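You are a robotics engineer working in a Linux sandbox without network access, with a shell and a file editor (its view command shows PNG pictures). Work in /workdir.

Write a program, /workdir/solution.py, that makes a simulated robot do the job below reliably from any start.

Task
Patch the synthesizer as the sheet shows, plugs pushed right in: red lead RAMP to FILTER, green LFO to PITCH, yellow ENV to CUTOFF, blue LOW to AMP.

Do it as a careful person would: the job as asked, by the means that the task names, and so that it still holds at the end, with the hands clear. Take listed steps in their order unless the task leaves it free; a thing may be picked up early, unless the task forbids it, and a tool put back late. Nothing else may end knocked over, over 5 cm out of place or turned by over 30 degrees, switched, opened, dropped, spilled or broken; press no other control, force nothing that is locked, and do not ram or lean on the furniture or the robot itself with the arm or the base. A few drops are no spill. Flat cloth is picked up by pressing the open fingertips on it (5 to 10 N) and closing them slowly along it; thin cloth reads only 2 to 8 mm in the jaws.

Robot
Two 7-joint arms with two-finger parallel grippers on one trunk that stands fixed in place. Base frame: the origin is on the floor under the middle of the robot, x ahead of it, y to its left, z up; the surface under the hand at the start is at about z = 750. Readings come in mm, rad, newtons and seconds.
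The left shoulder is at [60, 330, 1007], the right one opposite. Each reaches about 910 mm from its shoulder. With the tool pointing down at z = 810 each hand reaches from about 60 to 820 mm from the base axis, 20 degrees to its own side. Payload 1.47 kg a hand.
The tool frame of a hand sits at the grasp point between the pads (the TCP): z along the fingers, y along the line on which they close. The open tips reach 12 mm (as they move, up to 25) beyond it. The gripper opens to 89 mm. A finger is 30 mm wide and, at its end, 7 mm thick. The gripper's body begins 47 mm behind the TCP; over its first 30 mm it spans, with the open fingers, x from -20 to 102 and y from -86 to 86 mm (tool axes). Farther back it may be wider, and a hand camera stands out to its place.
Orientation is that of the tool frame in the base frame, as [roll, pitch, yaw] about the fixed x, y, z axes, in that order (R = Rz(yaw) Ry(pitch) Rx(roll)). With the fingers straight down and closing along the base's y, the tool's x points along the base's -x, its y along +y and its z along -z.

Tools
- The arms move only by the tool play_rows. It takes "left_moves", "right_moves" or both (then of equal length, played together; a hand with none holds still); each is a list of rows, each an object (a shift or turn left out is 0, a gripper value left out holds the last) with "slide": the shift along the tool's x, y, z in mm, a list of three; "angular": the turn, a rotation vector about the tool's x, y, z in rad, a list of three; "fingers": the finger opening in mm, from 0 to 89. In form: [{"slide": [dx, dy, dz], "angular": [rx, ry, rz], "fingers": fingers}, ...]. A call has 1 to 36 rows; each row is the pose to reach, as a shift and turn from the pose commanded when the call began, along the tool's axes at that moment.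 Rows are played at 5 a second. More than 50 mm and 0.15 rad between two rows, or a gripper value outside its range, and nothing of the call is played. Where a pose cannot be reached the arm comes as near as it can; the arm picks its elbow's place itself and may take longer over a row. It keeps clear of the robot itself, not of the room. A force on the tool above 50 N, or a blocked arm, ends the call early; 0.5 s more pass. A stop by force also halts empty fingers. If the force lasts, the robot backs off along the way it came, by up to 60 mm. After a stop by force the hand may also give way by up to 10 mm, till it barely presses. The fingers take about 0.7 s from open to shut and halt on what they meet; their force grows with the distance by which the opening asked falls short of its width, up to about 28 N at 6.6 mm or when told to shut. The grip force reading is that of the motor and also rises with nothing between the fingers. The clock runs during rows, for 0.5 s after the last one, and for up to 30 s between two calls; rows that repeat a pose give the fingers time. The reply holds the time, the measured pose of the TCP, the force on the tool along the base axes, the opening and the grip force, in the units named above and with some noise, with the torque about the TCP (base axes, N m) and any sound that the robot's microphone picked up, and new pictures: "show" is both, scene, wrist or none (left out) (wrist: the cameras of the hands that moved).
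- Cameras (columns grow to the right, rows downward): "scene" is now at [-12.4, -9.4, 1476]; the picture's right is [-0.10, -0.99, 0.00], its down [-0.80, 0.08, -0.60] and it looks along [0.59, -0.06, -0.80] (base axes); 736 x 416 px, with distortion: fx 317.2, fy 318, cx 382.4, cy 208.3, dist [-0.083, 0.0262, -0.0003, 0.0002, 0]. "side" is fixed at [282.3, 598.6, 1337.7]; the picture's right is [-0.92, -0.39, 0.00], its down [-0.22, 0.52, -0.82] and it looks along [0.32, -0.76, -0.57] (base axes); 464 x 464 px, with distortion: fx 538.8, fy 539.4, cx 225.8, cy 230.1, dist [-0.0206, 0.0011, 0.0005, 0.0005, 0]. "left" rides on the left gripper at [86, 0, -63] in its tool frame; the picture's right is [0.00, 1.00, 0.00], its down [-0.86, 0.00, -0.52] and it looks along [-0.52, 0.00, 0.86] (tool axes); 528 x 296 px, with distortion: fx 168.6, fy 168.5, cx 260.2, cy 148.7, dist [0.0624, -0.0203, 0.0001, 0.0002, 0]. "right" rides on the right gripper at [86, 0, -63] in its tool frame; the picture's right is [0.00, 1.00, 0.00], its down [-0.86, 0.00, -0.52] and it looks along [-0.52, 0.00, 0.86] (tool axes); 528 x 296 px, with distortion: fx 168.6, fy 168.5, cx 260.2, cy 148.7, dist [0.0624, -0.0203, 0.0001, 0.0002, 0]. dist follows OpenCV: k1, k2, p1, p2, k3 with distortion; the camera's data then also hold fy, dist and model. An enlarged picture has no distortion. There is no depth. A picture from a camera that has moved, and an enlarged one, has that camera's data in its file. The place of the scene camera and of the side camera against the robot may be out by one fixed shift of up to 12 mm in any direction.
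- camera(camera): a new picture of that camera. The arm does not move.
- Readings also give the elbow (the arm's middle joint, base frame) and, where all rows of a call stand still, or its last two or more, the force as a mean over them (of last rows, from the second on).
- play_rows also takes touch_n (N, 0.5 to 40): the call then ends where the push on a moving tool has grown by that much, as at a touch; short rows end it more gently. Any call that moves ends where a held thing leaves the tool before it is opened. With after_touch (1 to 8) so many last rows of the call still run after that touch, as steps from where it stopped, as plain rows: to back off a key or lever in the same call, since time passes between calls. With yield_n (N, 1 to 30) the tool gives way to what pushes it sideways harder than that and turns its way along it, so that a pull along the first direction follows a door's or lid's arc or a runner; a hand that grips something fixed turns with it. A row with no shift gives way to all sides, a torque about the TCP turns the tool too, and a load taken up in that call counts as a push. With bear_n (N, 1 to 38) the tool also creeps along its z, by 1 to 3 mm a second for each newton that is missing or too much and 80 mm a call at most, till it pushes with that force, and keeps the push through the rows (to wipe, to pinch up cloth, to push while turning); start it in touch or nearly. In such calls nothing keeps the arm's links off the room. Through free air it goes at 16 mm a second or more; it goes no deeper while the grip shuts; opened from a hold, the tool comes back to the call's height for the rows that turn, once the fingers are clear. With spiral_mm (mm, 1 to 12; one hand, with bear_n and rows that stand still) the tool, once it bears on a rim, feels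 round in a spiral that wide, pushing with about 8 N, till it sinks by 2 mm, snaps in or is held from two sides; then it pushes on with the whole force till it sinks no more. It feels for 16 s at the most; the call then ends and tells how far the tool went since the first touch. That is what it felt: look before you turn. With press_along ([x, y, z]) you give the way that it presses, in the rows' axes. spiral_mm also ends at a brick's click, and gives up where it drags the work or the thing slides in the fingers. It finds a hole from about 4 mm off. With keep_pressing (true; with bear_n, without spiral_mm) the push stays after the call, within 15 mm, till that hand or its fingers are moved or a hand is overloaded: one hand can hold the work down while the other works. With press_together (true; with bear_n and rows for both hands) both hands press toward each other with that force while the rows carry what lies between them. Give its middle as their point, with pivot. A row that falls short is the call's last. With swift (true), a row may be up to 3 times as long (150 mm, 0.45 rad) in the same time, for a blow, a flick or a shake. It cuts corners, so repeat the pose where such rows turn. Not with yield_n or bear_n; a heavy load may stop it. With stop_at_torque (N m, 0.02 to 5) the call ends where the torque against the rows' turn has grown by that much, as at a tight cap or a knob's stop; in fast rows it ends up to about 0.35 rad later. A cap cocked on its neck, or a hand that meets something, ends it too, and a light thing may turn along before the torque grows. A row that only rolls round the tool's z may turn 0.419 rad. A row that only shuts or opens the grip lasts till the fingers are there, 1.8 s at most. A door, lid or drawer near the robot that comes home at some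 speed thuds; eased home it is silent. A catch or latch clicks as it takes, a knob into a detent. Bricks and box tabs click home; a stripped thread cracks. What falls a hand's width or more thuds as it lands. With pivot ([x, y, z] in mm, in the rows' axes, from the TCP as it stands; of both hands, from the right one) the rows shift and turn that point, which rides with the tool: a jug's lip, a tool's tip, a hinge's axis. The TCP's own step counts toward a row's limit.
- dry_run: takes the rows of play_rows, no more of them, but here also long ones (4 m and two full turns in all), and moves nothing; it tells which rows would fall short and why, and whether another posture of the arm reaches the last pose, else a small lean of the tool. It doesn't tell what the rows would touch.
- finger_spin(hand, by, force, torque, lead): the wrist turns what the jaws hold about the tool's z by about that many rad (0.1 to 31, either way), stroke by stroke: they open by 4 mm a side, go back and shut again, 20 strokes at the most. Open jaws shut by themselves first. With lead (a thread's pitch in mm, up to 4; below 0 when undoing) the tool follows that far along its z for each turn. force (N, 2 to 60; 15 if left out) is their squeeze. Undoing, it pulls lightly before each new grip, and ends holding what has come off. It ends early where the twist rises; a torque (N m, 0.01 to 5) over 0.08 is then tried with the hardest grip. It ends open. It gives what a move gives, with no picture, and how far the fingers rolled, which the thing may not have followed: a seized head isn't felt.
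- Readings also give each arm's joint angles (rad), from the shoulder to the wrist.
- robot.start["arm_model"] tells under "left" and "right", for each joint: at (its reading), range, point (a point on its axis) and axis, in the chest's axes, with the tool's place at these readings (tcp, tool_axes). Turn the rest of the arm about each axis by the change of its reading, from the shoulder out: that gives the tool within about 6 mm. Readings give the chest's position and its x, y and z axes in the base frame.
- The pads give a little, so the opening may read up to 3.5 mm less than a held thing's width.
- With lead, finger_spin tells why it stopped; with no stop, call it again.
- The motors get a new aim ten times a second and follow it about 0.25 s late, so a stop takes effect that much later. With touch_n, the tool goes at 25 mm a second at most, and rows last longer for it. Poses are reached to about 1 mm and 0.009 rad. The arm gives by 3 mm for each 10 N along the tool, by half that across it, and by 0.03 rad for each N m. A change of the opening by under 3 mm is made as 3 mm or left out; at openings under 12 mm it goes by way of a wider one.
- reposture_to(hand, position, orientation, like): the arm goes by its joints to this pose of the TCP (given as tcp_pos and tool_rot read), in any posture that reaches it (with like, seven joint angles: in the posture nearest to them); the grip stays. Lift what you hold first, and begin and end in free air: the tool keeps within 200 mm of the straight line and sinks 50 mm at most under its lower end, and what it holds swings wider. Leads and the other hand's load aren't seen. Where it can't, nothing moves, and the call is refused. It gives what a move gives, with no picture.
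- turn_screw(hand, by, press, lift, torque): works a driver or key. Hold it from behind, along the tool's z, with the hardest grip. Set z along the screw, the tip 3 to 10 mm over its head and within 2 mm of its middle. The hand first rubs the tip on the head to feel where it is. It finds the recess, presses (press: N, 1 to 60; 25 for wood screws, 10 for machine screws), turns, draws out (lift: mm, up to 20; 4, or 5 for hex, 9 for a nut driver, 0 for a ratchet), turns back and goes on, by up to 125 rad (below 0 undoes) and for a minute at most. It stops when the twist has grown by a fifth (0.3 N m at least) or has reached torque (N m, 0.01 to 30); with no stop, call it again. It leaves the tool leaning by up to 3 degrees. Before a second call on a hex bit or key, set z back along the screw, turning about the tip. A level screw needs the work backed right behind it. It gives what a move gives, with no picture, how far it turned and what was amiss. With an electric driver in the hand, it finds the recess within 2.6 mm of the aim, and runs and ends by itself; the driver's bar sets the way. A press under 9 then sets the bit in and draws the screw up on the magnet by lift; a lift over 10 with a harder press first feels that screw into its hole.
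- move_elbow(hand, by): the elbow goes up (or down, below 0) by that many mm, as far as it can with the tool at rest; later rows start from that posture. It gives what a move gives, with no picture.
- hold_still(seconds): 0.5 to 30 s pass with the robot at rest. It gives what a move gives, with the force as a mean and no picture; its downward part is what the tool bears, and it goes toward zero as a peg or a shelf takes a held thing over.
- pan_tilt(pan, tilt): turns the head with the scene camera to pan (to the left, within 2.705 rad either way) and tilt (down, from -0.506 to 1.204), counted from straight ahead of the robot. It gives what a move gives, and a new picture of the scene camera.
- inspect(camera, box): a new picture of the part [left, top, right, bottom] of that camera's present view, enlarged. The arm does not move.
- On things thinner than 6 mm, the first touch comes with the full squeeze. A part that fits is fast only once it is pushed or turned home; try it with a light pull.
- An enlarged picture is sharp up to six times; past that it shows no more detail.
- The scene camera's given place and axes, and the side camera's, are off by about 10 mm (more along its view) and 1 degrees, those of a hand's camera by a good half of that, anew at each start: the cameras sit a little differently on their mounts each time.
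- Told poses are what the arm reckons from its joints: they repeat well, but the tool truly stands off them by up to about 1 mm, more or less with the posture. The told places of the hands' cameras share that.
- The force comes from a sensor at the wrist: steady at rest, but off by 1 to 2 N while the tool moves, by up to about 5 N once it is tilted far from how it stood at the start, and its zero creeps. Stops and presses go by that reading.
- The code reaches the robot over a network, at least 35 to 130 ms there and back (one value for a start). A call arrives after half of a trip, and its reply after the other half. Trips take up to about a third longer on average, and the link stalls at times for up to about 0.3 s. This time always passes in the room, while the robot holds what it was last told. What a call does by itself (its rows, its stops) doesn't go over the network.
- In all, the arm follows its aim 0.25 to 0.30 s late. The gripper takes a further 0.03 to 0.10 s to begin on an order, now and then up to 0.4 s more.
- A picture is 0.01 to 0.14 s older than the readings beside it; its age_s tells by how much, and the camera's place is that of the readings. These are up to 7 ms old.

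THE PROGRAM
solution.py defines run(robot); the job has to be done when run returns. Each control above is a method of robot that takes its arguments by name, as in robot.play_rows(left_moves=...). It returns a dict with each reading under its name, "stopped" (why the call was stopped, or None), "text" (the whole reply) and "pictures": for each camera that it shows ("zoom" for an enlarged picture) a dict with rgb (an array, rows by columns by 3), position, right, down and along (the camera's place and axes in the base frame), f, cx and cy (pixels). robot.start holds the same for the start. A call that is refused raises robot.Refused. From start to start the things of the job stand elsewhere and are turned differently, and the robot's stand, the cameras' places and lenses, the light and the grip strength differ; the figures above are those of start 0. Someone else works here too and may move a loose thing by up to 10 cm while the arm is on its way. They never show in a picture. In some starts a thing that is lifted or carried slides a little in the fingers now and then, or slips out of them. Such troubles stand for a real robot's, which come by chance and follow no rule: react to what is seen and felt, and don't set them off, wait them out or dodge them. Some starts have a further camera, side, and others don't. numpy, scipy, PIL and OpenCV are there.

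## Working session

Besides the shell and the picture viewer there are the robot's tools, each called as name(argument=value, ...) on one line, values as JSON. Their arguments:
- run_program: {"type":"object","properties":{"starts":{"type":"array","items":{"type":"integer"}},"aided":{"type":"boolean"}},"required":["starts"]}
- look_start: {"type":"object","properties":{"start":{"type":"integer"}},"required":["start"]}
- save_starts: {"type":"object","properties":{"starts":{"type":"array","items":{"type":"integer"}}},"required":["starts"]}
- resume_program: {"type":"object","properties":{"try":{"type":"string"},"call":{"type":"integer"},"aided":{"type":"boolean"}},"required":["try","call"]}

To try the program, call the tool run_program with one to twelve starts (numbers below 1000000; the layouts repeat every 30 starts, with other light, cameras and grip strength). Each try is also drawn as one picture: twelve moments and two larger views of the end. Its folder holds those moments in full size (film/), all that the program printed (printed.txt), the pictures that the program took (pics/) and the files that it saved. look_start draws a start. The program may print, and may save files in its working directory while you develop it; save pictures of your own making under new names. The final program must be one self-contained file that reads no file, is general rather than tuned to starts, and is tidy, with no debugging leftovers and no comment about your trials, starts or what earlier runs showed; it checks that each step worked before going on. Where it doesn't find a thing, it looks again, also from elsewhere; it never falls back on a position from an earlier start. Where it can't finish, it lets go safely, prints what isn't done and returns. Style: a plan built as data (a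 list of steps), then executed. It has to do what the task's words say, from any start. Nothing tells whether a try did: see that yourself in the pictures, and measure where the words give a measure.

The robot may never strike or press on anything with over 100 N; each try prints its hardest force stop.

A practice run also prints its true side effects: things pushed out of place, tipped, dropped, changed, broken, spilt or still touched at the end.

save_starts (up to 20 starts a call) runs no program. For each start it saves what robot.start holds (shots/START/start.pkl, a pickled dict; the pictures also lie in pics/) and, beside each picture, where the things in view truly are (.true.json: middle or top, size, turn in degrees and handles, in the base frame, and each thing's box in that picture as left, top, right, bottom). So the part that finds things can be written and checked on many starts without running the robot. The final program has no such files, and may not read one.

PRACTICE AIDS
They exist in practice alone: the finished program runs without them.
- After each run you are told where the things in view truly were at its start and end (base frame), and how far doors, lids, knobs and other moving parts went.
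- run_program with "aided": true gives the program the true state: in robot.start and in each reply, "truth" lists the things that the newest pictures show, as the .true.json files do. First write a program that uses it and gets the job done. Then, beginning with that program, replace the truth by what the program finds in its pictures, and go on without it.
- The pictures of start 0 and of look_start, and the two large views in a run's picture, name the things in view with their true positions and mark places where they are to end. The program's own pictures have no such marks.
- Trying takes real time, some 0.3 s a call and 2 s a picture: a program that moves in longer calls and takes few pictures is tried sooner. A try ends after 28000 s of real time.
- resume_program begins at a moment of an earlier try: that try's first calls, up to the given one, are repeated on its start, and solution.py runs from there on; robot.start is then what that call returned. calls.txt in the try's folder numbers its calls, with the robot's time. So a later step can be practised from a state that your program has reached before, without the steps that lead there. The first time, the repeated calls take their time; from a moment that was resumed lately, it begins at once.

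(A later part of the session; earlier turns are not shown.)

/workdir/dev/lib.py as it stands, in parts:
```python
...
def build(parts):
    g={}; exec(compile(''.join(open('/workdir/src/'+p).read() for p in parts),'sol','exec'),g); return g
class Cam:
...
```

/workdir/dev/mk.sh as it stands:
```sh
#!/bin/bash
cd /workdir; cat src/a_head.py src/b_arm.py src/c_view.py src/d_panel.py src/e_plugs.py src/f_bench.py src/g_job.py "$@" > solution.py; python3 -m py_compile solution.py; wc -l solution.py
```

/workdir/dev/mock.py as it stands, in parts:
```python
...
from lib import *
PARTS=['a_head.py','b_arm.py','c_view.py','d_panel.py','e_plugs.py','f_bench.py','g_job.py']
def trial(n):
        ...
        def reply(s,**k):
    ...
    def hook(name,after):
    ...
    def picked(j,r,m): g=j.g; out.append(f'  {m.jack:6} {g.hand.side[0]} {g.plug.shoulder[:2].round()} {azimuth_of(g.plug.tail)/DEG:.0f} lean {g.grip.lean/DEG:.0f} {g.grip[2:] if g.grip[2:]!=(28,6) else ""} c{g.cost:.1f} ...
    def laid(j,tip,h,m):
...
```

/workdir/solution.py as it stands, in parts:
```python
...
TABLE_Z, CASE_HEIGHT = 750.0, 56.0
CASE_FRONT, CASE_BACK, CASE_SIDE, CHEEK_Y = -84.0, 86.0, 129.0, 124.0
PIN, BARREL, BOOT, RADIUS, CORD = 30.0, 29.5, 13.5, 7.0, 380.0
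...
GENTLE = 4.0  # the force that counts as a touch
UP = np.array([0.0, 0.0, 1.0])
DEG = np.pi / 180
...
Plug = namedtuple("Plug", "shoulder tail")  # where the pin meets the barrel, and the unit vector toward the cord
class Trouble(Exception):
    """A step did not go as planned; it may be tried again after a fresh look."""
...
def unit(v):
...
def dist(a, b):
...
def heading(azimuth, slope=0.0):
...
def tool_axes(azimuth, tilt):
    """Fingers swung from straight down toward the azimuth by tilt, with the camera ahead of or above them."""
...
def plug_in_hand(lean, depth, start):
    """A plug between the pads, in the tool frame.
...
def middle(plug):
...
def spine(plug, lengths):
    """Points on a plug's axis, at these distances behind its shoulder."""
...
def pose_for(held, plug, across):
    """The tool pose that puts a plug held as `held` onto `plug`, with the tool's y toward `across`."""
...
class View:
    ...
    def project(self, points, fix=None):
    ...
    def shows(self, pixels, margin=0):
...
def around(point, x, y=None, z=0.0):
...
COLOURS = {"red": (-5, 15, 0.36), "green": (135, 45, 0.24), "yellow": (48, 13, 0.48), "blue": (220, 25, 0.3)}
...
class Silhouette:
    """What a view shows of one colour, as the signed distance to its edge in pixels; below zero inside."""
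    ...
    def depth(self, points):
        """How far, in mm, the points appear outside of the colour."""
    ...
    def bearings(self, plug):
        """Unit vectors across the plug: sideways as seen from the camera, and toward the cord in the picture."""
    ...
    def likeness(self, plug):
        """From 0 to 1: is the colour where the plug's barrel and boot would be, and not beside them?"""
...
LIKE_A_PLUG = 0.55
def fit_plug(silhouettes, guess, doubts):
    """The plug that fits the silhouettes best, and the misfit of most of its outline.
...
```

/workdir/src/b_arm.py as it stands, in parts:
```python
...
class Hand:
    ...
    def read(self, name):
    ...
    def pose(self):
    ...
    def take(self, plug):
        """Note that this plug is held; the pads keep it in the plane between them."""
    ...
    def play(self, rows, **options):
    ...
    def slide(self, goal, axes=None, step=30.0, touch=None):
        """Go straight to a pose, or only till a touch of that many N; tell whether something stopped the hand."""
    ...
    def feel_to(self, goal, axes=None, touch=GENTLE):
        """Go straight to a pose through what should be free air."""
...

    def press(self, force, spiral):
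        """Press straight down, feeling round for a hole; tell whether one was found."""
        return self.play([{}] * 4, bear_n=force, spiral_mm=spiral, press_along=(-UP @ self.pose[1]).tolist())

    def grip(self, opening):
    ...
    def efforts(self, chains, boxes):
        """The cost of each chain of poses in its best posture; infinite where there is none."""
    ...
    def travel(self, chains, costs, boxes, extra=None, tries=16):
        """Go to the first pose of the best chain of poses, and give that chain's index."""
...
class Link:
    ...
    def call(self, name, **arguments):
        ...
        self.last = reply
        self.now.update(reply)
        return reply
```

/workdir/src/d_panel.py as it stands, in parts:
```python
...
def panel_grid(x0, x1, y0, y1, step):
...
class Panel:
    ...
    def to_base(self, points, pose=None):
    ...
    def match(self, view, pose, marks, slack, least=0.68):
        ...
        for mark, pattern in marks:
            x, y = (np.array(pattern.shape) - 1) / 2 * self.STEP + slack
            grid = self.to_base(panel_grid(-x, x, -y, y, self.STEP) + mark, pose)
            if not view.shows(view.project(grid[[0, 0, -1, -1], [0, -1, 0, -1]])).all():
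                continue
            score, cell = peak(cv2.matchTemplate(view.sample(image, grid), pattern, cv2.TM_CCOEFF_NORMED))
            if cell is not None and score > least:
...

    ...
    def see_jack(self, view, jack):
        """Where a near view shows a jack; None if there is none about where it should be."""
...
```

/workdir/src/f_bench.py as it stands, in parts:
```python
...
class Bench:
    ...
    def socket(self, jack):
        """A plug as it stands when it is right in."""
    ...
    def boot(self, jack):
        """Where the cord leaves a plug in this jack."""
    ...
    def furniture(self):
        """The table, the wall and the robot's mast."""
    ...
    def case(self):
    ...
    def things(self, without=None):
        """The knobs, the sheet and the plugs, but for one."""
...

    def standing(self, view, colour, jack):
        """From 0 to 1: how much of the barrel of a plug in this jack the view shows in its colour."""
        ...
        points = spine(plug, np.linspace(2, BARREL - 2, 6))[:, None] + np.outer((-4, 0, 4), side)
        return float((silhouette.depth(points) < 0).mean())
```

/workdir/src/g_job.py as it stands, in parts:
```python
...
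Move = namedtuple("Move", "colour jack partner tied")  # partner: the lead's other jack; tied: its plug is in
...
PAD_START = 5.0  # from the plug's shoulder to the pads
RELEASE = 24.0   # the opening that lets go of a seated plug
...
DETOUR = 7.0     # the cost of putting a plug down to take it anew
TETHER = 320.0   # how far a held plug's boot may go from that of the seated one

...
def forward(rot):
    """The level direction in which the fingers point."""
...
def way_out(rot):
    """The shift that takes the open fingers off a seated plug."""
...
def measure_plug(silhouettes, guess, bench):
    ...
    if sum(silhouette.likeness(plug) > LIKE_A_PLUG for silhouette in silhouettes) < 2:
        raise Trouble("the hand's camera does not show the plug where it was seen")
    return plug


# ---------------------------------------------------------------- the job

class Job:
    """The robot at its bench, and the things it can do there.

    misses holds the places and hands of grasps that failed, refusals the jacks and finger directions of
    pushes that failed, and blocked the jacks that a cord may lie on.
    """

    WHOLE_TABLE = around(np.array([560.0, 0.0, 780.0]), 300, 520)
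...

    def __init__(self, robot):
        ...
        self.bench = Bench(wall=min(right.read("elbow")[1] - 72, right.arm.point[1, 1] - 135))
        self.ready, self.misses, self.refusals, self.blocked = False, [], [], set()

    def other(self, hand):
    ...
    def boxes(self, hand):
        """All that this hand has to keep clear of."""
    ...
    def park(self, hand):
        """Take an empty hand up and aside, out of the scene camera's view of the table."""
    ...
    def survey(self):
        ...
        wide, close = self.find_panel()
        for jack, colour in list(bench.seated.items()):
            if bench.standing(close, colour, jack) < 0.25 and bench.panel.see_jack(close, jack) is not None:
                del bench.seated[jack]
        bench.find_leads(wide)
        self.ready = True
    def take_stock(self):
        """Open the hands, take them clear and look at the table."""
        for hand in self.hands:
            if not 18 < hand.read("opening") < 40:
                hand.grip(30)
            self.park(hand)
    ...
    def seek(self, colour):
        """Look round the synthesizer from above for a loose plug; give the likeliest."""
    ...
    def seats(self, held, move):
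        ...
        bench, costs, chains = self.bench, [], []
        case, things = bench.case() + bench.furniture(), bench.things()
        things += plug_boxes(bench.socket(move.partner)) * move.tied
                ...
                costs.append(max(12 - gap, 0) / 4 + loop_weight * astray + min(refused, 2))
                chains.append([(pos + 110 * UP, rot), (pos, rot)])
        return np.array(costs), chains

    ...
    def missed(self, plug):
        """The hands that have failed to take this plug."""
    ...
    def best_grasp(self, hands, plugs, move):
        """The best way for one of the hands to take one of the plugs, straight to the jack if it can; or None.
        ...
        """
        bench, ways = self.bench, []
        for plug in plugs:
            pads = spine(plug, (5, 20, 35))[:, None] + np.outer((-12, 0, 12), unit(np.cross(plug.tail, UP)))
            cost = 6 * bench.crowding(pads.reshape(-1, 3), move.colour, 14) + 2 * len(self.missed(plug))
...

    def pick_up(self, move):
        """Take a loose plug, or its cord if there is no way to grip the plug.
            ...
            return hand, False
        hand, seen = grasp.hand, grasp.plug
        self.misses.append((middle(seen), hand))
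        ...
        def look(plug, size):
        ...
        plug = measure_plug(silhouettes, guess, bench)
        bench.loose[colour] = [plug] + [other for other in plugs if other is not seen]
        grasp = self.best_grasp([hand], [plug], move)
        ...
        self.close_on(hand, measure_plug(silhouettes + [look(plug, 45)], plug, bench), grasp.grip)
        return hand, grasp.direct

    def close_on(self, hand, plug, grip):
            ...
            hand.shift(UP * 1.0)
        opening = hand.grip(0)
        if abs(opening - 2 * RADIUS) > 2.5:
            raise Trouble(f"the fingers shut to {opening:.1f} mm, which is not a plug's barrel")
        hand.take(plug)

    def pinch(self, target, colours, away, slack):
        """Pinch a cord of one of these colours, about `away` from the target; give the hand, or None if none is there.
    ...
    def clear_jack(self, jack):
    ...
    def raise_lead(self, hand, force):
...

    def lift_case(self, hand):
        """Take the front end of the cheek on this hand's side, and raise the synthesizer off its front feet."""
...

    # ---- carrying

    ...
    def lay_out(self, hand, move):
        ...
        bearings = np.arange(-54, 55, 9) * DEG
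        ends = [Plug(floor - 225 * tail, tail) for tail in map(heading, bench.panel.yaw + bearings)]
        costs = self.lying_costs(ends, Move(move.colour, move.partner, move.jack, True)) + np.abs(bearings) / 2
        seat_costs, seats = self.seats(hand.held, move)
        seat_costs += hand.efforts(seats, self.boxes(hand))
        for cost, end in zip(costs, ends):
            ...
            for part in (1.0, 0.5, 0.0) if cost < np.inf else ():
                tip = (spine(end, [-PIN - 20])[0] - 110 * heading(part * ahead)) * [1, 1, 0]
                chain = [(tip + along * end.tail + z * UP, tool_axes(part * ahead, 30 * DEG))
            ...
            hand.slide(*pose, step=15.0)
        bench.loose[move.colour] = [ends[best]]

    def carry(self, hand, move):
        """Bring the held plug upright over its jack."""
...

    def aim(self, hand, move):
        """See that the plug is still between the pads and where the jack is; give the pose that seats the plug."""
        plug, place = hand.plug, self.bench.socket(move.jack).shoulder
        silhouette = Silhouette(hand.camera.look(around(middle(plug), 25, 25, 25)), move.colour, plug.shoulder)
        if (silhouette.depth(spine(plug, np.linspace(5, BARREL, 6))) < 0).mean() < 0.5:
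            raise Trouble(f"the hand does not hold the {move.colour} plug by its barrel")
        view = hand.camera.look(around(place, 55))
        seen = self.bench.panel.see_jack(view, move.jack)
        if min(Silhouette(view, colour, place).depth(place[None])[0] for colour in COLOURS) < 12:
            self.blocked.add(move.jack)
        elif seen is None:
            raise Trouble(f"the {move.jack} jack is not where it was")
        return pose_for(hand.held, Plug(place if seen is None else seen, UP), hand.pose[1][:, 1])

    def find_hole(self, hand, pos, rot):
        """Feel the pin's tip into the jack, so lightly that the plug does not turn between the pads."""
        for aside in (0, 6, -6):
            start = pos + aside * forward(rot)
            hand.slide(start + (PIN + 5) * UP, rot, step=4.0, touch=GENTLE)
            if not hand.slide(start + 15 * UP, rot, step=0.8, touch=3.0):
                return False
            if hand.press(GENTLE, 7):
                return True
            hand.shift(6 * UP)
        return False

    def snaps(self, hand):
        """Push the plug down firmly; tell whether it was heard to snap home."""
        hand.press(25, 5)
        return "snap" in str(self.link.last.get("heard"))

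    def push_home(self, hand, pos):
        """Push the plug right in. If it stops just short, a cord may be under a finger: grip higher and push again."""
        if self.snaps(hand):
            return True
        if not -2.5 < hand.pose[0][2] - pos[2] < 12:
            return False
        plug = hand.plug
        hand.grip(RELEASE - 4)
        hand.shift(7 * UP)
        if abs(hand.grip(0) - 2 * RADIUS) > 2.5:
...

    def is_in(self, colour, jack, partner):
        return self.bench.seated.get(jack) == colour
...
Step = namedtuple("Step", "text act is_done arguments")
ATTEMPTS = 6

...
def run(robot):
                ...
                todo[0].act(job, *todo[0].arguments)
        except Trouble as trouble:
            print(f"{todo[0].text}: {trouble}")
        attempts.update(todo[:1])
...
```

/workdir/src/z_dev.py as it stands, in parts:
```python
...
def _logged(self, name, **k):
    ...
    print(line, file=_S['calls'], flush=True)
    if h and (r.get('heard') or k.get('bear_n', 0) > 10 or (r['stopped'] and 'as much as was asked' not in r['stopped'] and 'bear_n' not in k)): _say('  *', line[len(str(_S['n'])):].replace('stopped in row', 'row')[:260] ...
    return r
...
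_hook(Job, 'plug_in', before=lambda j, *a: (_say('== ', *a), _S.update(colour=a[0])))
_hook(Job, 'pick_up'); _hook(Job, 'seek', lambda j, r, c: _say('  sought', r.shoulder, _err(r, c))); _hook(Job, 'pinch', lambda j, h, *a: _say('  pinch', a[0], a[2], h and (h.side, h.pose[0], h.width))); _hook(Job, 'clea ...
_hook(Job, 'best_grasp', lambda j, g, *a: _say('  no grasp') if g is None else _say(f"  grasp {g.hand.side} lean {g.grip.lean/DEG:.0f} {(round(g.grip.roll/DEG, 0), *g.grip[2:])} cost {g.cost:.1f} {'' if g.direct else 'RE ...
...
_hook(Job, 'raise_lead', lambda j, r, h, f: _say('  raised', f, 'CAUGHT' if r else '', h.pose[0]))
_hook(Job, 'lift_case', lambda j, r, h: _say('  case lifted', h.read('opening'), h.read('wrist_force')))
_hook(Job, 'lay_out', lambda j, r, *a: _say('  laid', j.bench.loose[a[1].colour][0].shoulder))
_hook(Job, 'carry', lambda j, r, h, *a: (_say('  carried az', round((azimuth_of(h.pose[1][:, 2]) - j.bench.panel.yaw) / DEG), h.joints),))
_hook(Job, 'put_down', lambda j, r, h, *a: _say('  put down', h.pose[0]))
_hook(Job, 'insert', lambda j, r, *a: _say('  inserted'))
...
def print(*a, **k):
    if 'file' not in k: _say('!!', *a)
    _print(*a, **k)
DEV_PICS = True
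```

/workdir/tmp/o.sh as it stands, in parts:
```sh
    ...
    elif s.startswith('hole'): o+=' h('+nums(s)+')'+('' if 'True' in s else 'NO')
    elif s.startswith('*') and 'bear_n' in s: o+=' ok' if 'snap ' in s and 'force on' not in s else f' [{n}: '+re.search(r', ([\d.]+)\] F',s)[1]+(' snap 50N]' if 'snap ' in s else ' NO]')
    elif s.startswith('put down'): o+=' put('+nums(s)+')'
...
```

```bash
cd /workdir && cp -r src tmp/src_022 && python3 - <<'E'
import re
def sub(f,a,b):
    p='/workdir/src/'+f; s=open(p).read(); assert s.count(a)==1,(f,a,s.count(a)); open(p,'w').write(s.replace(a,b))
def between(f,a,b,new):
    p='/workdir/src/'+f; s=open(p).read(); i=s.index(a); j=s.index(b,i); open(p,'w').write(s[:i]+new+s[j:])

sub('d_panel.py','''            x, y = (np.array(pattern.shape) - 1) / 2 * self.STEP + slack
            grid = self.to_base(panel_grid(-x, x, -y, y, self.STEP) + mark, pose)
            if not view.shows(view.project(grid[[0, 0, -1, -1], [0, -1, 0, -1]])).all():
                continue
''','''            x, y = (np.array(pattern.shape) - 1) / 2 * self.STEP
            if not view.shows(view.project(self.to_base(around(mark, x, y), pose))).all():
                continue
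            grid = self.to_base(panel_grid(-x - slack, x + slack, -y - slack, y + slack, self.STEP) + mark, pose)
''')

between('f_bench.py','    def standing(','\0' if False else '        return float((silhouette.depth(points) < 0).mean())','')
sub('f_bench.py','        return float((silhouette.depth(points) < 0).mean())','''    def check_seated(self, view):
        """Forget each seated plug of which a view of the panel shows too little, where no other lead hides it."""
        silhouettes = {colour: Silhouette(view, colour, self.panel.to_base(np.zeros(3))) for colour in COLOURS}
        for jack, colour in list(self.seated.items()):
            plug = self.socket(jack)
            side, _ = silhouettes[colour].bearings(plug)
            points = spine(plug, np.linspace(1, BARREL - 2, 10))[:, None] + np.outer((-4, -2, 0, 2, 4), side)
            shown = silhouettes[colour].depth(points) < 0
            hidden = np.any([silhouettes[other].depth(points) < 1 for other in COLOURS if other != colour], 0)
            if (~shown & ~hidden).sum() > 0.45 * shown.sum() + 2:
                del self.seated[jack]''')

G='g_job.py'
sub(G,'''        for jack, colour in list(bench.seated.items()):
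            if bench.standing(close, colour, jack) < 0.25 and bench.panel.see_jack(close, jack) is not None:
                del bench.seated[jack]
''','''        bench.check_seated(close)
''')
sub(G,'''TETHER = 320.0 ''','''HOVER = 95.0     # the height over its seat from which a plug is aimed
FIRM = 28.0      # the force that pushes a plug home
TETHER = 320.0 ''')
sub(G,'''        raise Trouble("the hand's camera does not show the plug where it was seen")
    return plug
''','''        raise Trouble("the hand's camera does not show the plug where it was seen")
    if any(dist(middle(plug), middle(bench.socket(jack))) < 2 * RADIUS for jack in bench.seated):
        raise Trouble("the plug in view is one that is already in")
    return plug


def measure_held(silhouette, plug, across):
    """The plug that the hand's camera shows between the pads, near the one expected; they close along `across`."""
    def doubts(fit):
        shift = middle(fit) - middle(plug)
        return [shift @ across, fit.tail @ across / 0.03, *(shift / 3), *((fit.tail - plug.tail) / 0.3)]
    return fit_plug([silhouette], plug, doubts)[0]
''')
sub(G,'''    misses holds the places and hands of grasps that failed, refusals the jacks and finger directions of
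    pushes that failed, and blocked the jacks that a cord may lie on.
''','''    misses holds the places and hands of grasps that failed, refusals the jacks and finger directions of
    pushes that failed, laid the far ends laid out so far, and blocked the jacks that a cord may lie on.
''')
sub(G,"self.ready, self.misses, self.refusals, self.blocked = False, [], [], set()","self.ready, self.misses, self.refusals, self.laid, self.blocked = False, [], [], [], set()")
sub(G,'''        for hand in self.hands:
            if not 18 < hand.read("opening") < 40:''','''        for hand in self.hands:
            self.set_down(hand, hand.pose[0] * [1, 1, 0] + TABLE_Z * UP, hand.pose[1])
            if not 18 < hand.read("opening") < 40:''')
sub(G,"case, things = bench.case() + bench.furniture(), bench.things()","case, things = bench.case() + bench.furniture(), bench.things(bench.socket(move.jack))")
sub(G,"chains.append([(pos + 110 * UP, rot), (pos, rot)])\n        return np.array(costs), chains","chains.append([(pos + HOVER * UP, rot), (pos, rot)])\n        return np.array(costs), chains")

between(G,'    def pick_up(self, move):','        hand, seen = grasp.hand','''    def pick_up(self, grasp, move):
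        """Look closely at a loose plug and take it; tell whether the hand can go on to the jack."""
        bench, colour = self.bench, move.colour
''')
sub(G,"bench.loose[colour] = [plug] + [other for other in plugs if other is not seen]","others = [other for other in bench.loose[colour] if other is not seen]\n        bench.loose[colour] = others + [plug]")
sub(G,"        return hand, grasp.direct\n","        bench.loose[colour] = others\n        return grasp.direct\n")
sub(G,'''        opening = hand.grip(0)
        if abs(opening - 2 * RADIUS) > 2.5:
            raise Trouble(f"the fingers shut to {opening:.1f} mm, which is not a plug's barrel")
        hand.take(plug)
''','''        self.shut_on(hand, plug)

    def shut_on(self, hand, plug):
        opening = hand.grip(0)
        if abs(opening - 2 * RADIUS) > 2.5:
            raise Trouble(f"the fingers shut to {opening:.1f} mm, which is not a plug's barrel")
        hand.take(plug)

    def unplug(self, move):
        """Pull a plug out of its jack and bring it before the synthesizer; give the hand."""
        bench, plug = self.bench, self.bench.socket(move.jack)
        front = -heading(bench.panel.yaw)
        costs, seats = self.seats(plug_in_hand(9 * DEG, 6.0, PAD_START), move)
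        costs = costs + self.across_cord(seats, plug.shoulder + 200 * front)
        chains = [[(pos + way_out(rot) + lift * UP, rot) for lift in (110, 0)] + [(pos, rot)]
                  for _, (pos, rot) in seats]
        hand = min(self.hands, key=lambda hand: min([np.inf, *(costs + hand.efforts(chains, self.boxes(hand)))]))
        _, beside, seat = chains[hand.travel(chains, costs, self.boxes(hand))]
        self.refusals.append((move.jack, forward(seat[1])))
        hand.grip(RELEASE)
        hand.feel_to(*beside)
        try:
            hand.feel_to(*seat)
            self.shut_on(hand, plug)
            if hand.shift(45 * UP, step=2.0, touch=FIRM):
                raise Trouble(f"the plug does not come out of {move.jack}")
        except Trouble:
            self.let_go(hand)
            raise
        self.refusals.pop()
        del bench.seated[move.jack]
        hand.shift(90 * UP + 80 * front, step=12.0, touch=GENTLE)
        return hand

    def take_cord(self, colour):
        """Take a lead by its cord, near a plug that cannot be gripped; give the hand."""
        plug = min(self.bench.loose[colour], key=lambda plug: len(self.missed(plug)))
        away = 65 + 20 * len(self.missed(plug))
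        self.misses.append((middle(plug), None))
        hand = self.pinch(middle(plug), [colour], away, 90)
        if hand is None:
            raise Trouble(f"there is no way to take hold of the {colour} lead")
        return hand
''')

between(G,'    def lift_case(self, hand):','    # ---- carrying','''    def hold_case(self, hand):
        """Take the front end of the synthesizer's cheek on this hand's side."""
        panel = self.bench.panel
        pos, rot = panel.to_base([CASE_FRONT - 25, hand.sign * CHEEK_Y, -14]), tool_axes(panel.yaw + np.pi, 0)
        hand.travel([[(pos + 110 * UP, rot), (pos, rot)]], [0], self.boxes(hand))
        hand.feel_to(pos, rot)
        if not hand.slide(pos - 18 * rot[:, 0], rot, step=1.5, touch=2.0) or not 7 < hand.grip(0) < 14:
            raise Trouble("the hand found no hold on the synthesizer's cheek")

    def tip_case(self, hand):
        """Tip the synthesizer up with the other hand till this one's lead comes free; tell whether it did."""
        helper, lift, free = self.other(hand), 0.0, False
        self.hold_case(helper)
        try:
            while not free and lift < 36:
                lift += 12
                helper.shift(12 * UP, step=2.0)
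                free = not self.raise_lead(hand, GENTLE)
        finally:
            helper.shift(-lift * UP, step=2.0)
            helper.grip(30)
            helper.shift(15 * helper.pose[1][:, 0])
            self.park(helper)
        return free

    def lift(self, hand, move):
        """Lift the held plug, and with it a lead that has no end in a jack; tell whether that needed no hard pull."""
        taken_at = hand.pose
        try:
            if move.tied:
                toward = unit(self.bench.boot(move.partner) - hand.pose[0])
                caught = hand.shift(100 * UP + 20 * toward, step=12.0, touch=GENTLE)
            else:
                caught = self.raise_lead(hand, GENTLE) and not self.tip_case(hand)
            if caught and (move.tied or self.raise_lead(hand, 3 * GENTLE)):
                raise Trouble("the cord is caught")
        except Trouble:
            self.set_down(hand, *taken_at)
            raise
        return not caught

''')
sub(G,'''        bench, ways = self.bench, []
        floor = bench.socket(move.jack)''','''        bench, ways = self.bench, []
        bench.loose[move.colour] = []
        floor = bench.socket(move.jack)''')
sub(G,"Plug(floor - 225 * tail, tail)","Plug(floor - 205 * tail, tail)")
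sub(G,'''        seat_costs, seats = self.seats(hand.held, move)
''','''        for colour, earlier in self.laid:
            costs += [2 * (colour == move.colour and dist(end.shoulder, earlier) < 50) for end in ends]
        seat_costs, seats = self.seats(hand.held, move)
''')
sub(G,"tip = (spine(end, [-PIN - 20])[0] - 110","tip = (spine(end, [-PIN - 10])[0] - 110")
sub(G,"        bench.loose[move.colour] = [ends[best]]\n","        bench.loose[move.colour] = [ends[best]]\n        self.laid.append((move.colour, ends[best].shoulder))\n")

between(G,'    def aim(self, hand, move):','    def is_in(','''    def aim(self, hand, move):
        """See how the plug sits between the pads and where the jack is; give the pose that seats the plug.

        After a failed try the synthesizer has just been surveyed anew, so a jack out of sight is then felt for.
        """
        plug, place, rot = hand.plug, self.bench.socket(move.jack).shoulder, hand.pose[1]
        tried = move.jack in dict(self.refusals)
        self.refusals.append((move.jack, forward(rot)))
        silhouette = Silhouette(hand.camera.look(around(middle(plug), 25, 25, 25)), move.colour, plug.shoulder)
        held = measure_held(silhouette, plug, rot[:, 1])
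        if silhouette.likeness(held) < LIKE_A_PLUG or held.tail @ plug.tail < np.cos(15 * DEG):
            raise Trouble(f"the {move.colour} plug has turned between the pads")
        view = hand.camera.look(around(place, 55))
        seen = self.bench.panel.see_jack(view, move.jack)
        if min(Silhouette(view, colour, place).depth(place[None])[0] for colour in COLOURS) < 12:
            self.blocked.add(move.jack)
        elif seen is None and not tried:
            raise Trouble(f"the {move.jack} jack is not where it was")
        return pose_for(hand.held, Plug(place if seen is None else seen, UP), rot[:, 1])

    def find_hole(self, hand, pos, rot):
        """Feel the pin's tip into the jack, so lightly that the plug does not turn between the pads."""
        def inside():
            return hand.pose[0][2] - pos[2] < PIN - 7

        for aside in (0, 6, -6):
            start = pos + aside * forward(rot)
            hand.slide(start + (PIN + 5) * UP, rot, step=4.0, touch=GENTLE)
            hand.slide(start + 15 * UP, rot, step=0.8, touch=3.0)
            if inside() or hand.feel_for_hole() or inside():
                return True
            hand.shift(6 * UP)
        return False

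    def snaps(self, hand, pos):
        """Push the plug down firmly; tell whether it was heard to snap home."""
        hand.shift((pos[2] - 12 - hand.pose[0][2]) * UP, step=1.0, touch=FIRM)
        return "snap" in str(self.link.last.get("heard"))

    def push_home(self, hand, pos):
        """Push the plug right in. If it stops short, it may be askew or a cord under a finger: grip it anew, higher."""
        if self.snaps(hand, pos):
            return True
        if not -8 < hand.pose[0][2] - pos[2] < 16:
            return False
        plug = hand.plug
        hand.grip(RELEASE - 4)
        hand.shift(7 * UP)
        self.shut_on(hand, plug)
        return self.snaps(hand, pos)

    def let_go(self, hand):
        """Open the fingers round a seated plug and draw them off it."""
        hand.grip(RELEASE)
        hand.shift(way_out(hand.pose[1]), step=8.0)
        hand.shift(3 * way_out(hand.pose[1]) + 60 * UP, touch=GENTLE)

    def insert(self, hand, move):
        """Put the held plug into the jack below it, and let go."""
        pos, rot = self.aim(hand, move)
        free = not hand.slide(pos + (PIN + 12) * UP, rot, step=12.0, touch=1.5 * GENTLE)
        if not (free and self.find_hole(hand, pos, rot) and self.push_home(hand, pos)):
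            hand.shift(35 * UP, step=4.0)
            hand.slide(pos + 110 * UP, rot)
            raise Trouble(f"the {move.colour} plug did not snap into {move.jack}")
        self.bench.seated[move.jack] = move.colour
        self.refusals.pop()
        self.blocked.discard(move.jack)
        self.let_go(hand)

    def plug_in(self, colour, jack, partner):
        """Put a loose plug of a lead into a jack, or do what has to come first; its other plug belongs into partner.

        If no loose plug can be gripped, the lead is laid out anew, held by its seated plug or by its cord.
        """
        if jack in self.blocked:
            return self.clear_jack(jack)
        loose, move = self.bench.loose, Move(colour, jack, partner, partner in self.bench.seated)
        if not (loose[colour] or move.tied):
            loose[colour] = [self.seek(colour)]
        grasp = self.best_grasp(self.hands, [plug for plug in loose[colour] if len(self.missed(plug)) < 2], move)
        if grasp is not None:
            hand, direct = grasp.hand, self.pick_up(grasp, move)
        elif move.tied:
            move = Move(colour, partner, jack, False)
            hand, direct = self.unplug(move), True
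        else:
            hand, direct = self.take_cord(colour), False
        try:
            gently = self.lift(hand, move)
            if not move.tied:
                self.lay_out(hand, move)
            self.misses.clear()
            if direct and gently:
                self.carry(hand, move)
                self.insert(hand, move)
        finally:
            if hand.held is not None:
                self.put_down(hand, move)

''')
sub(G,"ATTEMPTS = 6","ATTEMPTS = 10")
sub(G,"except Trouble as trouble:\n            print","except (Trouble, ValueError, IndexError, cv2.error) as trouble:\n            print")
sub('b_arm.py','''    def press(self, force, spiral):
        """Press straight down, feeling round for a hole; tell whether one was found."""
        return self.play([{}] * 4, bear_n=force, spiral_mm=spiral,''','''    def feel_for_hole(self):
        """Press gently straight down, feeling round for a hole; tell whether one was found."""
        return self.play([{}] * 4, bear_n=GENTLE, spiral_mm=7,''')

Z='z_dev.py'
sub(Z,"k.get('bear_n', 0) > 10 or","k.get('touch_n', 0) > 20 or")
sub(Z,"_hook(Job, 'pick_up');","_hook(Job, 'pick_up'); _hook(Job, 'lift'); _hook(Job, 'unplug', lambda j, h, m: _say('  UNPLUGGED', h.side));")
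sub(Z,"_hook(Job, 'lift_case', lambda j, r, h: _say('  case lifted', h.read('opening'), h.read('wrist_force')))","_hook(Job, 'tip_case', lambda j, r, h: _say('  case lifted', r))")
sub(Z,"    if 'file' not in k: _say('!!', *a)\n","    if 'file' not in k:\n        _say('!!', *a); e = __import__('sys').exc_info()[1]\n        if e is not None and not isinstance(e, Trouble): _say('TRACE', _tb.format_exc()[-700:].replace('\\n', ' / '))\n")
sub(Z,"_hook(Job, 'put_down',","_mh = measure_held\ndef measure_held(s, p, a):\n    r = _mh(s, p, a); _say('  swivel', round(np.arccos(min(r.tail @ p.tail, 1)) / DEG), round(s.likeness(r), 2)); return r\n_hook(Job, 'put_down',")
E
sed -i "s/elif s.startswith('\*') and 'bear_n' in s:/elif s.startswith('swivel'): o+=' sw'+s[7:] if int(s.split()[1])>8 or float(s.split()[2])<0.62 else ''\n    elif s.startswith('*') and 'push_home' in s and 'touch_n' in s:/; s/'snap ' in s and 'force on' not in s/'snap ' in s and 'passed' not in s/" tmp/o.sh
dev/mk.sh src/z_dev.py; cat dev/mock.py | head -70; python3 -m pyflakes solution.py 2>&1 | head; awk 'length>120' src/[a-g]_*.py
```

```text
1756 solution.py
import os; os.environ['OMP_NUM_THREADS']='1'; os.environ['OPENBLAS_NUM_THREADS']='1'
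import sys; sys.path.insert(0,'/workdir/dev')
from lib import *
PARTS=['a_head.py','b_arm.py','c_view.py','d_panel.py','e_plugs.py','f_bench.py','g_job.py']
def trial(n):
    G=build(PARTS); globals().update({k:v for k,v in G.items() if k!='run'})
    S=pickle.load(open(f'/workdir/shots/{n}/start.pkl','rb'))
    T=[t for f in glob.glob(f'/workdir/shots/{n}/pics/*.true.json') for t in json.load(open(f))['things']]
    sy=[t for t in T if t['name']=='patch synthesizer']
    if not sy: return f'{n} no synth'
    pose=np.array([*sy[0]['centre'][:2],(sy[0]['yaw']+90)*DEG]); loose={}
    for c in COLOURS:
        ts={tuple(t['centre']):t for t in T if t['name']==c+' plug'}.values()
        loose[c]=[Plug(np.array([*t['centre'][:2],757.])-6.5*heading((t['yaw']-90)*DEG),heading((t['yaw']-90)*DEG)) for t in ts]
        if not loose[c]: loose[c]=[Plug(np.array([pose[0]-60,pose[1]+(230 if c in('red','green') else -230)+k,757.]),heading(0)) for k in (0,42)]
    out=[f'== {n} {pose*[1,1,57]}']
    class Robot:
        class Refused(Exception): pass
        def __init__(s):
            s.start=S; s.arm={h:Arm(S,h) for h in SIDES}; s.q={h:np.array(S[h+'_joint angles']) for h in SIDES}; s.op={h:89 for h in SIDES}
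        def reply(s,**k):
            r=dict(stopped=None,**k)
            for h in SIDES:
                p,R,_,_=s.arm[h].forward(s.q[h]); r.update({h+'_tcp_pos':p[0],h+'_tool_rot':Rot.from_matrix(R[0]).as_euler('xyz'),h+'_joint angles':s.q[h],h+'_opening':s.op[h]})
            return r
        def reposture_to(s,hand,position,orientation,like):
            d=np.abs(np.array(like)-s.q[hand]).max()
            s.q[hand]=np.array(like); out[-1]+=f' ~{d:.1f}'; return s.reply()
        def play_rows(s,left_moves=None,right_moves=None,**k):
            h='left' if left_moves else 'right'; p,R,_,_=s.arm[h].forward(s.q[h]); rows=left_moves or right_moves; assert len(rows)<=36
            for r in rows:
                if 'fingers' in r: s.op[h]=r['fingers'] or 14
            for r in rows[::-4][::-1]:
                if 'slide' in r:
                    q,ok=s.arm[h].solve(p+R[0]@r['slide'],R@turn(r.get('angular',[0,0,0])),s.q[h][None],8)
                    if ok[0]: s.q[h]=q[0]
                    else: out[-1]+=' SHORT'; break
            return s.reply(**({'heard':'snap'} if 'bear_n' in k else {}))
    def calibrate(j):
        j.bench.panel.pose=pose; j.bench.edge,j.bench.wall=pose[:2]-(335,540); j.ready=True; j.bench.sheet=(np.array([max(pose[0]+185,max(p.shoulder[0] for ps in loose.values() for p in ps)+60),pose[1]-150,750]),turn([0,27*DEG,0])); j.bench.loose=loose
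    def survey(j):
        for h in j.hands: j.park(h)
        j.bench.cords={c:cKDTree(np.vstack([np.empty((0,2))]+[spine(p,np.arange(-30,200,8))[:,:2] for p in ps])) for c,ps in loose.items()}
    Job.calibrate,Job.survey=calibrate,survey; Job.find_hole=lambda j,h,p,r:(h.slide(p,r),1); Job.aim=lambda j,h,m:pose_for(h.held,j.bench.socket(m.jack),h.pose[1][:,1]); Camera.look=lambda *a:None
    G['Silhouette']=lambda *a:None; G['spot_plugs']=lambda *a:[]; G['measure_plug']=lambda s,g,b:g
    def hook(name,after):
        f=getattr(Job,name)
        def g(j,*a): r=f(j,*a); after(j,r,*a); return r
        setattr(Job,name,g)
    def grasped(j,g,*a): j.g=g
    def picked(j,r,m): g=j.g; out.append(f'  {m.jack:6} {g.hand.side[0]} {g.plug.shoulder[:2].round()} {azimuth_of(g.plug.tail)/DEG:.0f} lean {g.grip.lean/DEG:.0f} {g.grip[2:] if g.grip[2:]!=(28,6) else ""} c{g.cost:.1f}{"" if g.direct else " RELOC"}')
    def laid(j,tip,h,m):
        e=loose[m.colour][0]; loose[m.colour]=[Plug(e.shoulder+25*e.tail,e.tail)]; out[-1]+=f' lay {(azimuth_of(e.tail)-pose[2])/DEG:.0f}'
    def carried(j,r,h,*a): out[-1]+=f' az {(azimuth_of(h.pose[1][:,2])-pose[2])/DEG:.0f}'
    pd=Job.put_down
    def put(j,h,m):
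        c=m.colour; held=h.held; pd(j,h,m); h.held=held; p=h.plug; h.held=None; loose[c]=[Plug(np.array([*p.shoulder[:2],757]),p.tail)]+loose[c]
    Job.put_down=put
    hook('best_grasp',grasped); hook('pick_up',picked); hook('lay_out',laid); hook('carry',carried)
    G['print']=lambda s:out.append('  !! '+s)
    t=time.time(); G['run'](Robot()); out[-1]+=f' {time.time()-t:.0f}s'
    return '\n'.join(out)
if __name__=='__main__':
    from multiprocessing import Pool
    with Pool(2) as p:
        for r in p.imap(trial,[int(a) for a in sys.argv[1:]]): print(r,flush=True)
python3.13: No module named pyflakes
```

```bash
cd /workdir && python3 - <<'E'
def sub(f,a,b):
    p='/workdir/'+f; s=open(p).read(); assert s.count(a)==1,(f,a,s.count(a)); open(p,'w').write(s.replace(a,b))
G='src/g_job.py'
sub(G,'''            if hand.shift(45 * UP, step=2.0, touch=FIRM):
                raise Trouble''','''            hand.shift(42 * UP, step=2.0, touch=FIRM)
            if not self.link.heard("pop"):
                self.snaps(hand, seat[0])
                raise Trouble''')
sub(G,'''        return "snap" in str(self.link.last.get("heard"))''','''        return self.link.heard("snap")''')
sub('src/b_arm.py','''        self.now.update(reply)
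        return reply
''','''        self.now.update(reply)
        return reply

    def heard(self, sound):
        """Whether the microphone picked up this sound during the last call."""
        return sound in str(self.last.get("heard"))
''')
sub(G,'''    def aim(self, hand, move):''','''    def sits_straight(self, hand, colour):
        """Whether the hand's camera shows the plug between the pads as it was taken."""
        plug = hand.plug
        silhouette = Silhouette(hand.camera.look(around(middle(plug), 25, 25, 25)), colour, plug.shoulder)
        seen = measure_held(silhouette, plug, hand.pose[1][:, 1])
        return silhouette.likeness(seen) > LIKE_A_PLUG and seen.tail @ plug.tail > np.cos(15 * DEG)

    def aim(self, hand, move):''')
sub(G,'''        plug, place, rot = hand.plug, self.bench.socket(move.jack).shoulder, hand.pose[1]
''','''        place, rot = self.bench.socket(move.jack).shoulder, hand.pose[1]
''')
sub(G,'''        silhouette = Silhouette(hand.camera.look(around(middle(plug), 25, 25, 25)), move.colour, plug.shoulder)
        held = measure_held(silhouette, plug, rot[:, 1])
        if silhouette.likeness(held) < LIKE_A_PLUG or held.tail @ plug.tail < np.cos(15 * DEG):
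''','''        if not self.sits_straight(hand, move.colour):
''')
sub(G,"def push_home(self, hand, pos):","def push_home(self, hand, pos, colour):")
sub(G,"if not -8 < hand.pose[0][2] - pos[2] < 16:","if hand.pose[0][2] - pos[2] > 16 or not self.sits_straight(hand, colour):")
sub(G,"self.push_home(hand, pos))","self.push_home(hand, pos, move.colour))")
M='dev/mock.py'
sub(M,"return s.reply(**({'heard':'snap'} if 'bear_n' in k else {}))","return s.reply(**({'heard':'snap pop'} if k.get('touch_n',0)>20 else {}))")
sub(M,"def picked(j,r,m)","def picked(j,r,_,m)")
sub(M,"Job.find_hole=lambda j,h,p,r:(h.slide(p,r),1); Job.aim=lambda j,h,m:pose_for","Job.find_hole=lambda j,h,p,r:(h.slide(p,r),1); Job.aim=lambda j,h,m:j.refusals.append((m.jack,UP)) or pose_for")
sub(M,"    hook('best_grasp',grasped);","""    done=set()
    def inserted(j,r,h,m):
        if os.environ.get('U') and not m.tied and m.colour not in done: done.add(m.colour); loose[m.colour]=[]
    hook('insert',inserted); hook('unplug',lambda j,h,m:out.append(f'  UNPLUG {m.jack} {h.side[0]} {h.pose[0].round()}'))
    hook('best_grasp',grasped);""")
E
U=1 python3 dev/mock.py 0 5 13 21 24 29 | sed 's/ ~[01]\..//g'
```

```text
== 0 [525. -92.   0.] ~2.4
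  FILTER l [496. 170.] 4 lean 9  c4.2 lay 0 az -97 ~2.2 ~2.2
  UNPLUG FILTER l [401. -26. 963.] lay 18 az -97 ~2.1
  RAMP   r [ 307. -103.] 18 lean 15  c4.2 az -45 ~2.3
  PITCH  l [373.  50.] -1 lean 9  c4.6 lay -9 az -98 ~2.2 ~2.2
  UNPLUG PITCH l [401.  19. 963.] lay 9 az -97 ~2.1
  LFO    l [300. -30.] 9 lean 9  c4.3 az 23 ~2.2
  CUTOFF r [ 524. -291.] 0 lean 9  c4.1 ~2.0 lay 0 az 97
  UNPLUG CUTOFF r [ 401. -158.  963.] lay -18 az 97 ~2.0
  ENV    r [307. -81.] -18 lean 15  c5.1 az 75 ~2.2
  AMP    r [ 565. -354.] -12 lean 9  c4.1 lay -18 az 105 ~2.4 ~2.5
  UNPLUG AMP r [ 403. -202.  963.] lay -36 az 105 ~2.5
  LOW    r [332. -76.] -36 lean 9  c4.5 az 97 ~2.5
  !! The synthesizer is patched. 17s
== 5 [672.    19.    -6.96] ~2.6
  FILTER l [486. 275.] -3 lean 9  c4.0 lay 27 az -75 ~2.2 ~2.2
  UNPLUG FILTER l [549. 100. 963.] lay 27 az -82 ~2.0
  RAMP   l [462.   8.] 20 lean 9  c4.0 ~2.4 az -82 ~2.0
  PITCH  l [475. 115.] 20 lean 9  c4.3 lay 9 az -67 ~2.2 ~2.1
  UNPLUG PITCH l [554. 144. 963.] lay -9 az -82 ~2.0
  LFO    l [463. 164.] -16 lean 9  c4.3 az 23 ~2.1
  CUTOFF r [ 498. -139.] 4 lean 9  c4.0 lay 0 az 98 ~2.1 ~2.1
  UNPLUG CUTOFF r [541. -31. 963.] lay 18 az 98 ~2.0
  ENV    r [443. -54.] 11 lean 15  c4.7 az 75 ~2.2
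  AMP    r [ 621. -264.] -24 lean 9  c4.0 lay 0 az 97 ~2.6 ~2.5
  UNPLUG AMP r [538. -75. 963.] lay 18 az 98 ~2.5
  LOW    r [438. -99.] 11 lean 9  c4.0 az 105 ~2.4
  !! The synthesizer is patched. 17s
== 13 [503.   -82.     2.98] ~2.6
  FILTER l [567. 187.] -25 lean 9  c4.3 lay -9 az -98 ~2.2 ~2.2
  UNPLUG FILTER l [375. -23. 963.] lay 9 az -98 ~2.2
  RAMP   r [278. -77.] 12 lean 15  c4.4 az -52 ~2.7
  PITCH  l [419. 128.] -18 lean 15  c4.7 lay 0 az -98 ~2.2 ~2.2
  UNPLUG PITCH l [376.  21. 963.] lay 18 az -105 ~2.2
  LFO    l [283. -59.] 21 lean 9  c4.3 az 23 ~2.8
  CUTOFF r [ 589. -289.] 12 lean 9  c10.7 lay -9 az 97 ~2.1 ~2.1
  UNPLUG CUTOFF r [ 380. -154.  963.] lay -27 az 98 ~2.1
  ENV    r [294. -56.] -24 lean 15  c5.1 az 75 ~2.2
  AMP    r [ 512. -355.] 36 lean 9  c4.1 lay -27 az 105 ~2.4 ~2.4
  UNPLUG AMP r [ 387. -198.  963.] lay -45 az 105 ~2.5
  LOW    r [327. -54.] -42 lean 9  c4.4 ~2.7 az 105 ~2.4
  !! The synthesizer is patched. 18s
== 21 [652.  20.   0.] ~2.6
  FILTER l [693. 311.] -23 lean 3  c4.9 lay -18 az 30 ~2.1 ~2.8
  UNPLUG FILTER l [522.  86. 963.] lay 0 az -83 ~2.1
  RAMP   l [425.  65.] 0 lean 9  c4.0 az -82 ~2.1
  PITCH  l [492. 207.] 21 lean 9  c4.4 lay 0 az -82 ~2.2 ~2.1
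  UNPLUG PITCH l [525. 131. 963.] lay -18 az -90 ~2.0
  LFO    l [434. 166.] -18 lean 9  c4.3 az 22 ~2.0
  CUTOFF r [ 497. -154.] -11 lean 9  c4.0 lay 0 az 90 ~2.0 ~2.0
  UNPLUG CUTOFF r [528. -46. 963.] lay 18 az 97 ~2.0
  ENV    r [434. -81.] 18 lean 9  c4.3 az 75 ~2.0
  AMP    r [ 734. -210.] 7 lean -12  c12.0 RELOC lay 27
  AMP    r [ 445. -152.] 27 lean 9  c4.0 lay 0 az 90 ~2.6 ~2.4
  UNPLUG AMP r [530. -90. 963.] lay -18 az 90 ~2.6
  LOW    r [434. -14.] -18 lean 9  c4.0 az 105 ~2.1
  !! The synthesizer is patched. 20s
24 no synth
== 29 [687.   -37.    -3.98] ~2.4
  FILTER l [555. 220.] 24 lean 9  c4.0 lay 0 az -82 ~2.2 ~2.1
  UNPLUG FILTER l [562.  37. 963.] lay 18 az -82 ~2.0
  RAMP   l [469. -32.] 14 lean 9  c4.0 ~2.2 az -75 ~2.0
  PITCH  l [488. 125.] -5 lean 9  c4.2 lay 0 az -75 ~2.1 ~2.1
  UNPLUG PITCH l [563.  82. 963.] lay -18 az -90
  LFO    l [479. 123.] -22 lean 9  c4.3 az 22 ~2.0
  CUTOFF r [ 533. -188.] 16 lean 9  c4.0 lay 0 az 90 ~2.1 ~2.0
  UNPLUG CUTOFF r [558. -94. 963.] lay 18 az 98 ~2.0
  ENV    r [ 462. -122.] 14 lean 9  c4.5 ~2.2 az 75 ~2.1
  AMP    r [ 617. -312.] 1 lean 9  c4.0 lay 0 az 98 ~2.4 ~2.5
  UNPLUG AMP r [ 553. -139.  963.] lay 18 az 98 ~2.4
  LOW    r [ 459. -167.] 14 lean 9  c4.0 az 98 ~2.3
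  !! The synthesizer is patched. 18s
```

```bash
cd /workdir && cat > src/y_force.py <<'E'
_bg = Job.best_grasp
def _forced(j, hands, plugs, move):
    pick = list(COLOURS)[int(abs(j.link.robot.start['left_tcp_pos'][0]) * 10) % 4]
    if move.tied and move.colour == pick and not _S.get('forced'):
        _S['forced'] = True; _say('  FORCED'); return None
    return _bg(j, hands, plugs, move)
Job.best_grasp = _forced
E
cat dev/mk.sh; dev/mk.sh src/z_dev.py src/y_force.py; tail -3 solution.py
```

```text
#!/bin/bash
cd /workdir; cat src/a_head.py src/b_arm.py src/c_view.py src/d_panel.py src/e_plugs.py src/f_bench.py src/g_job.py "$@" > solution.py; python3 -m py_compile solution.py; wc -l solution.py
1774 solution.py
        _S['forced'] = True; _say('  FORCED'); return None
    return _bg(j, hands, plugs, move)
Job.best_grasp = _forced
```

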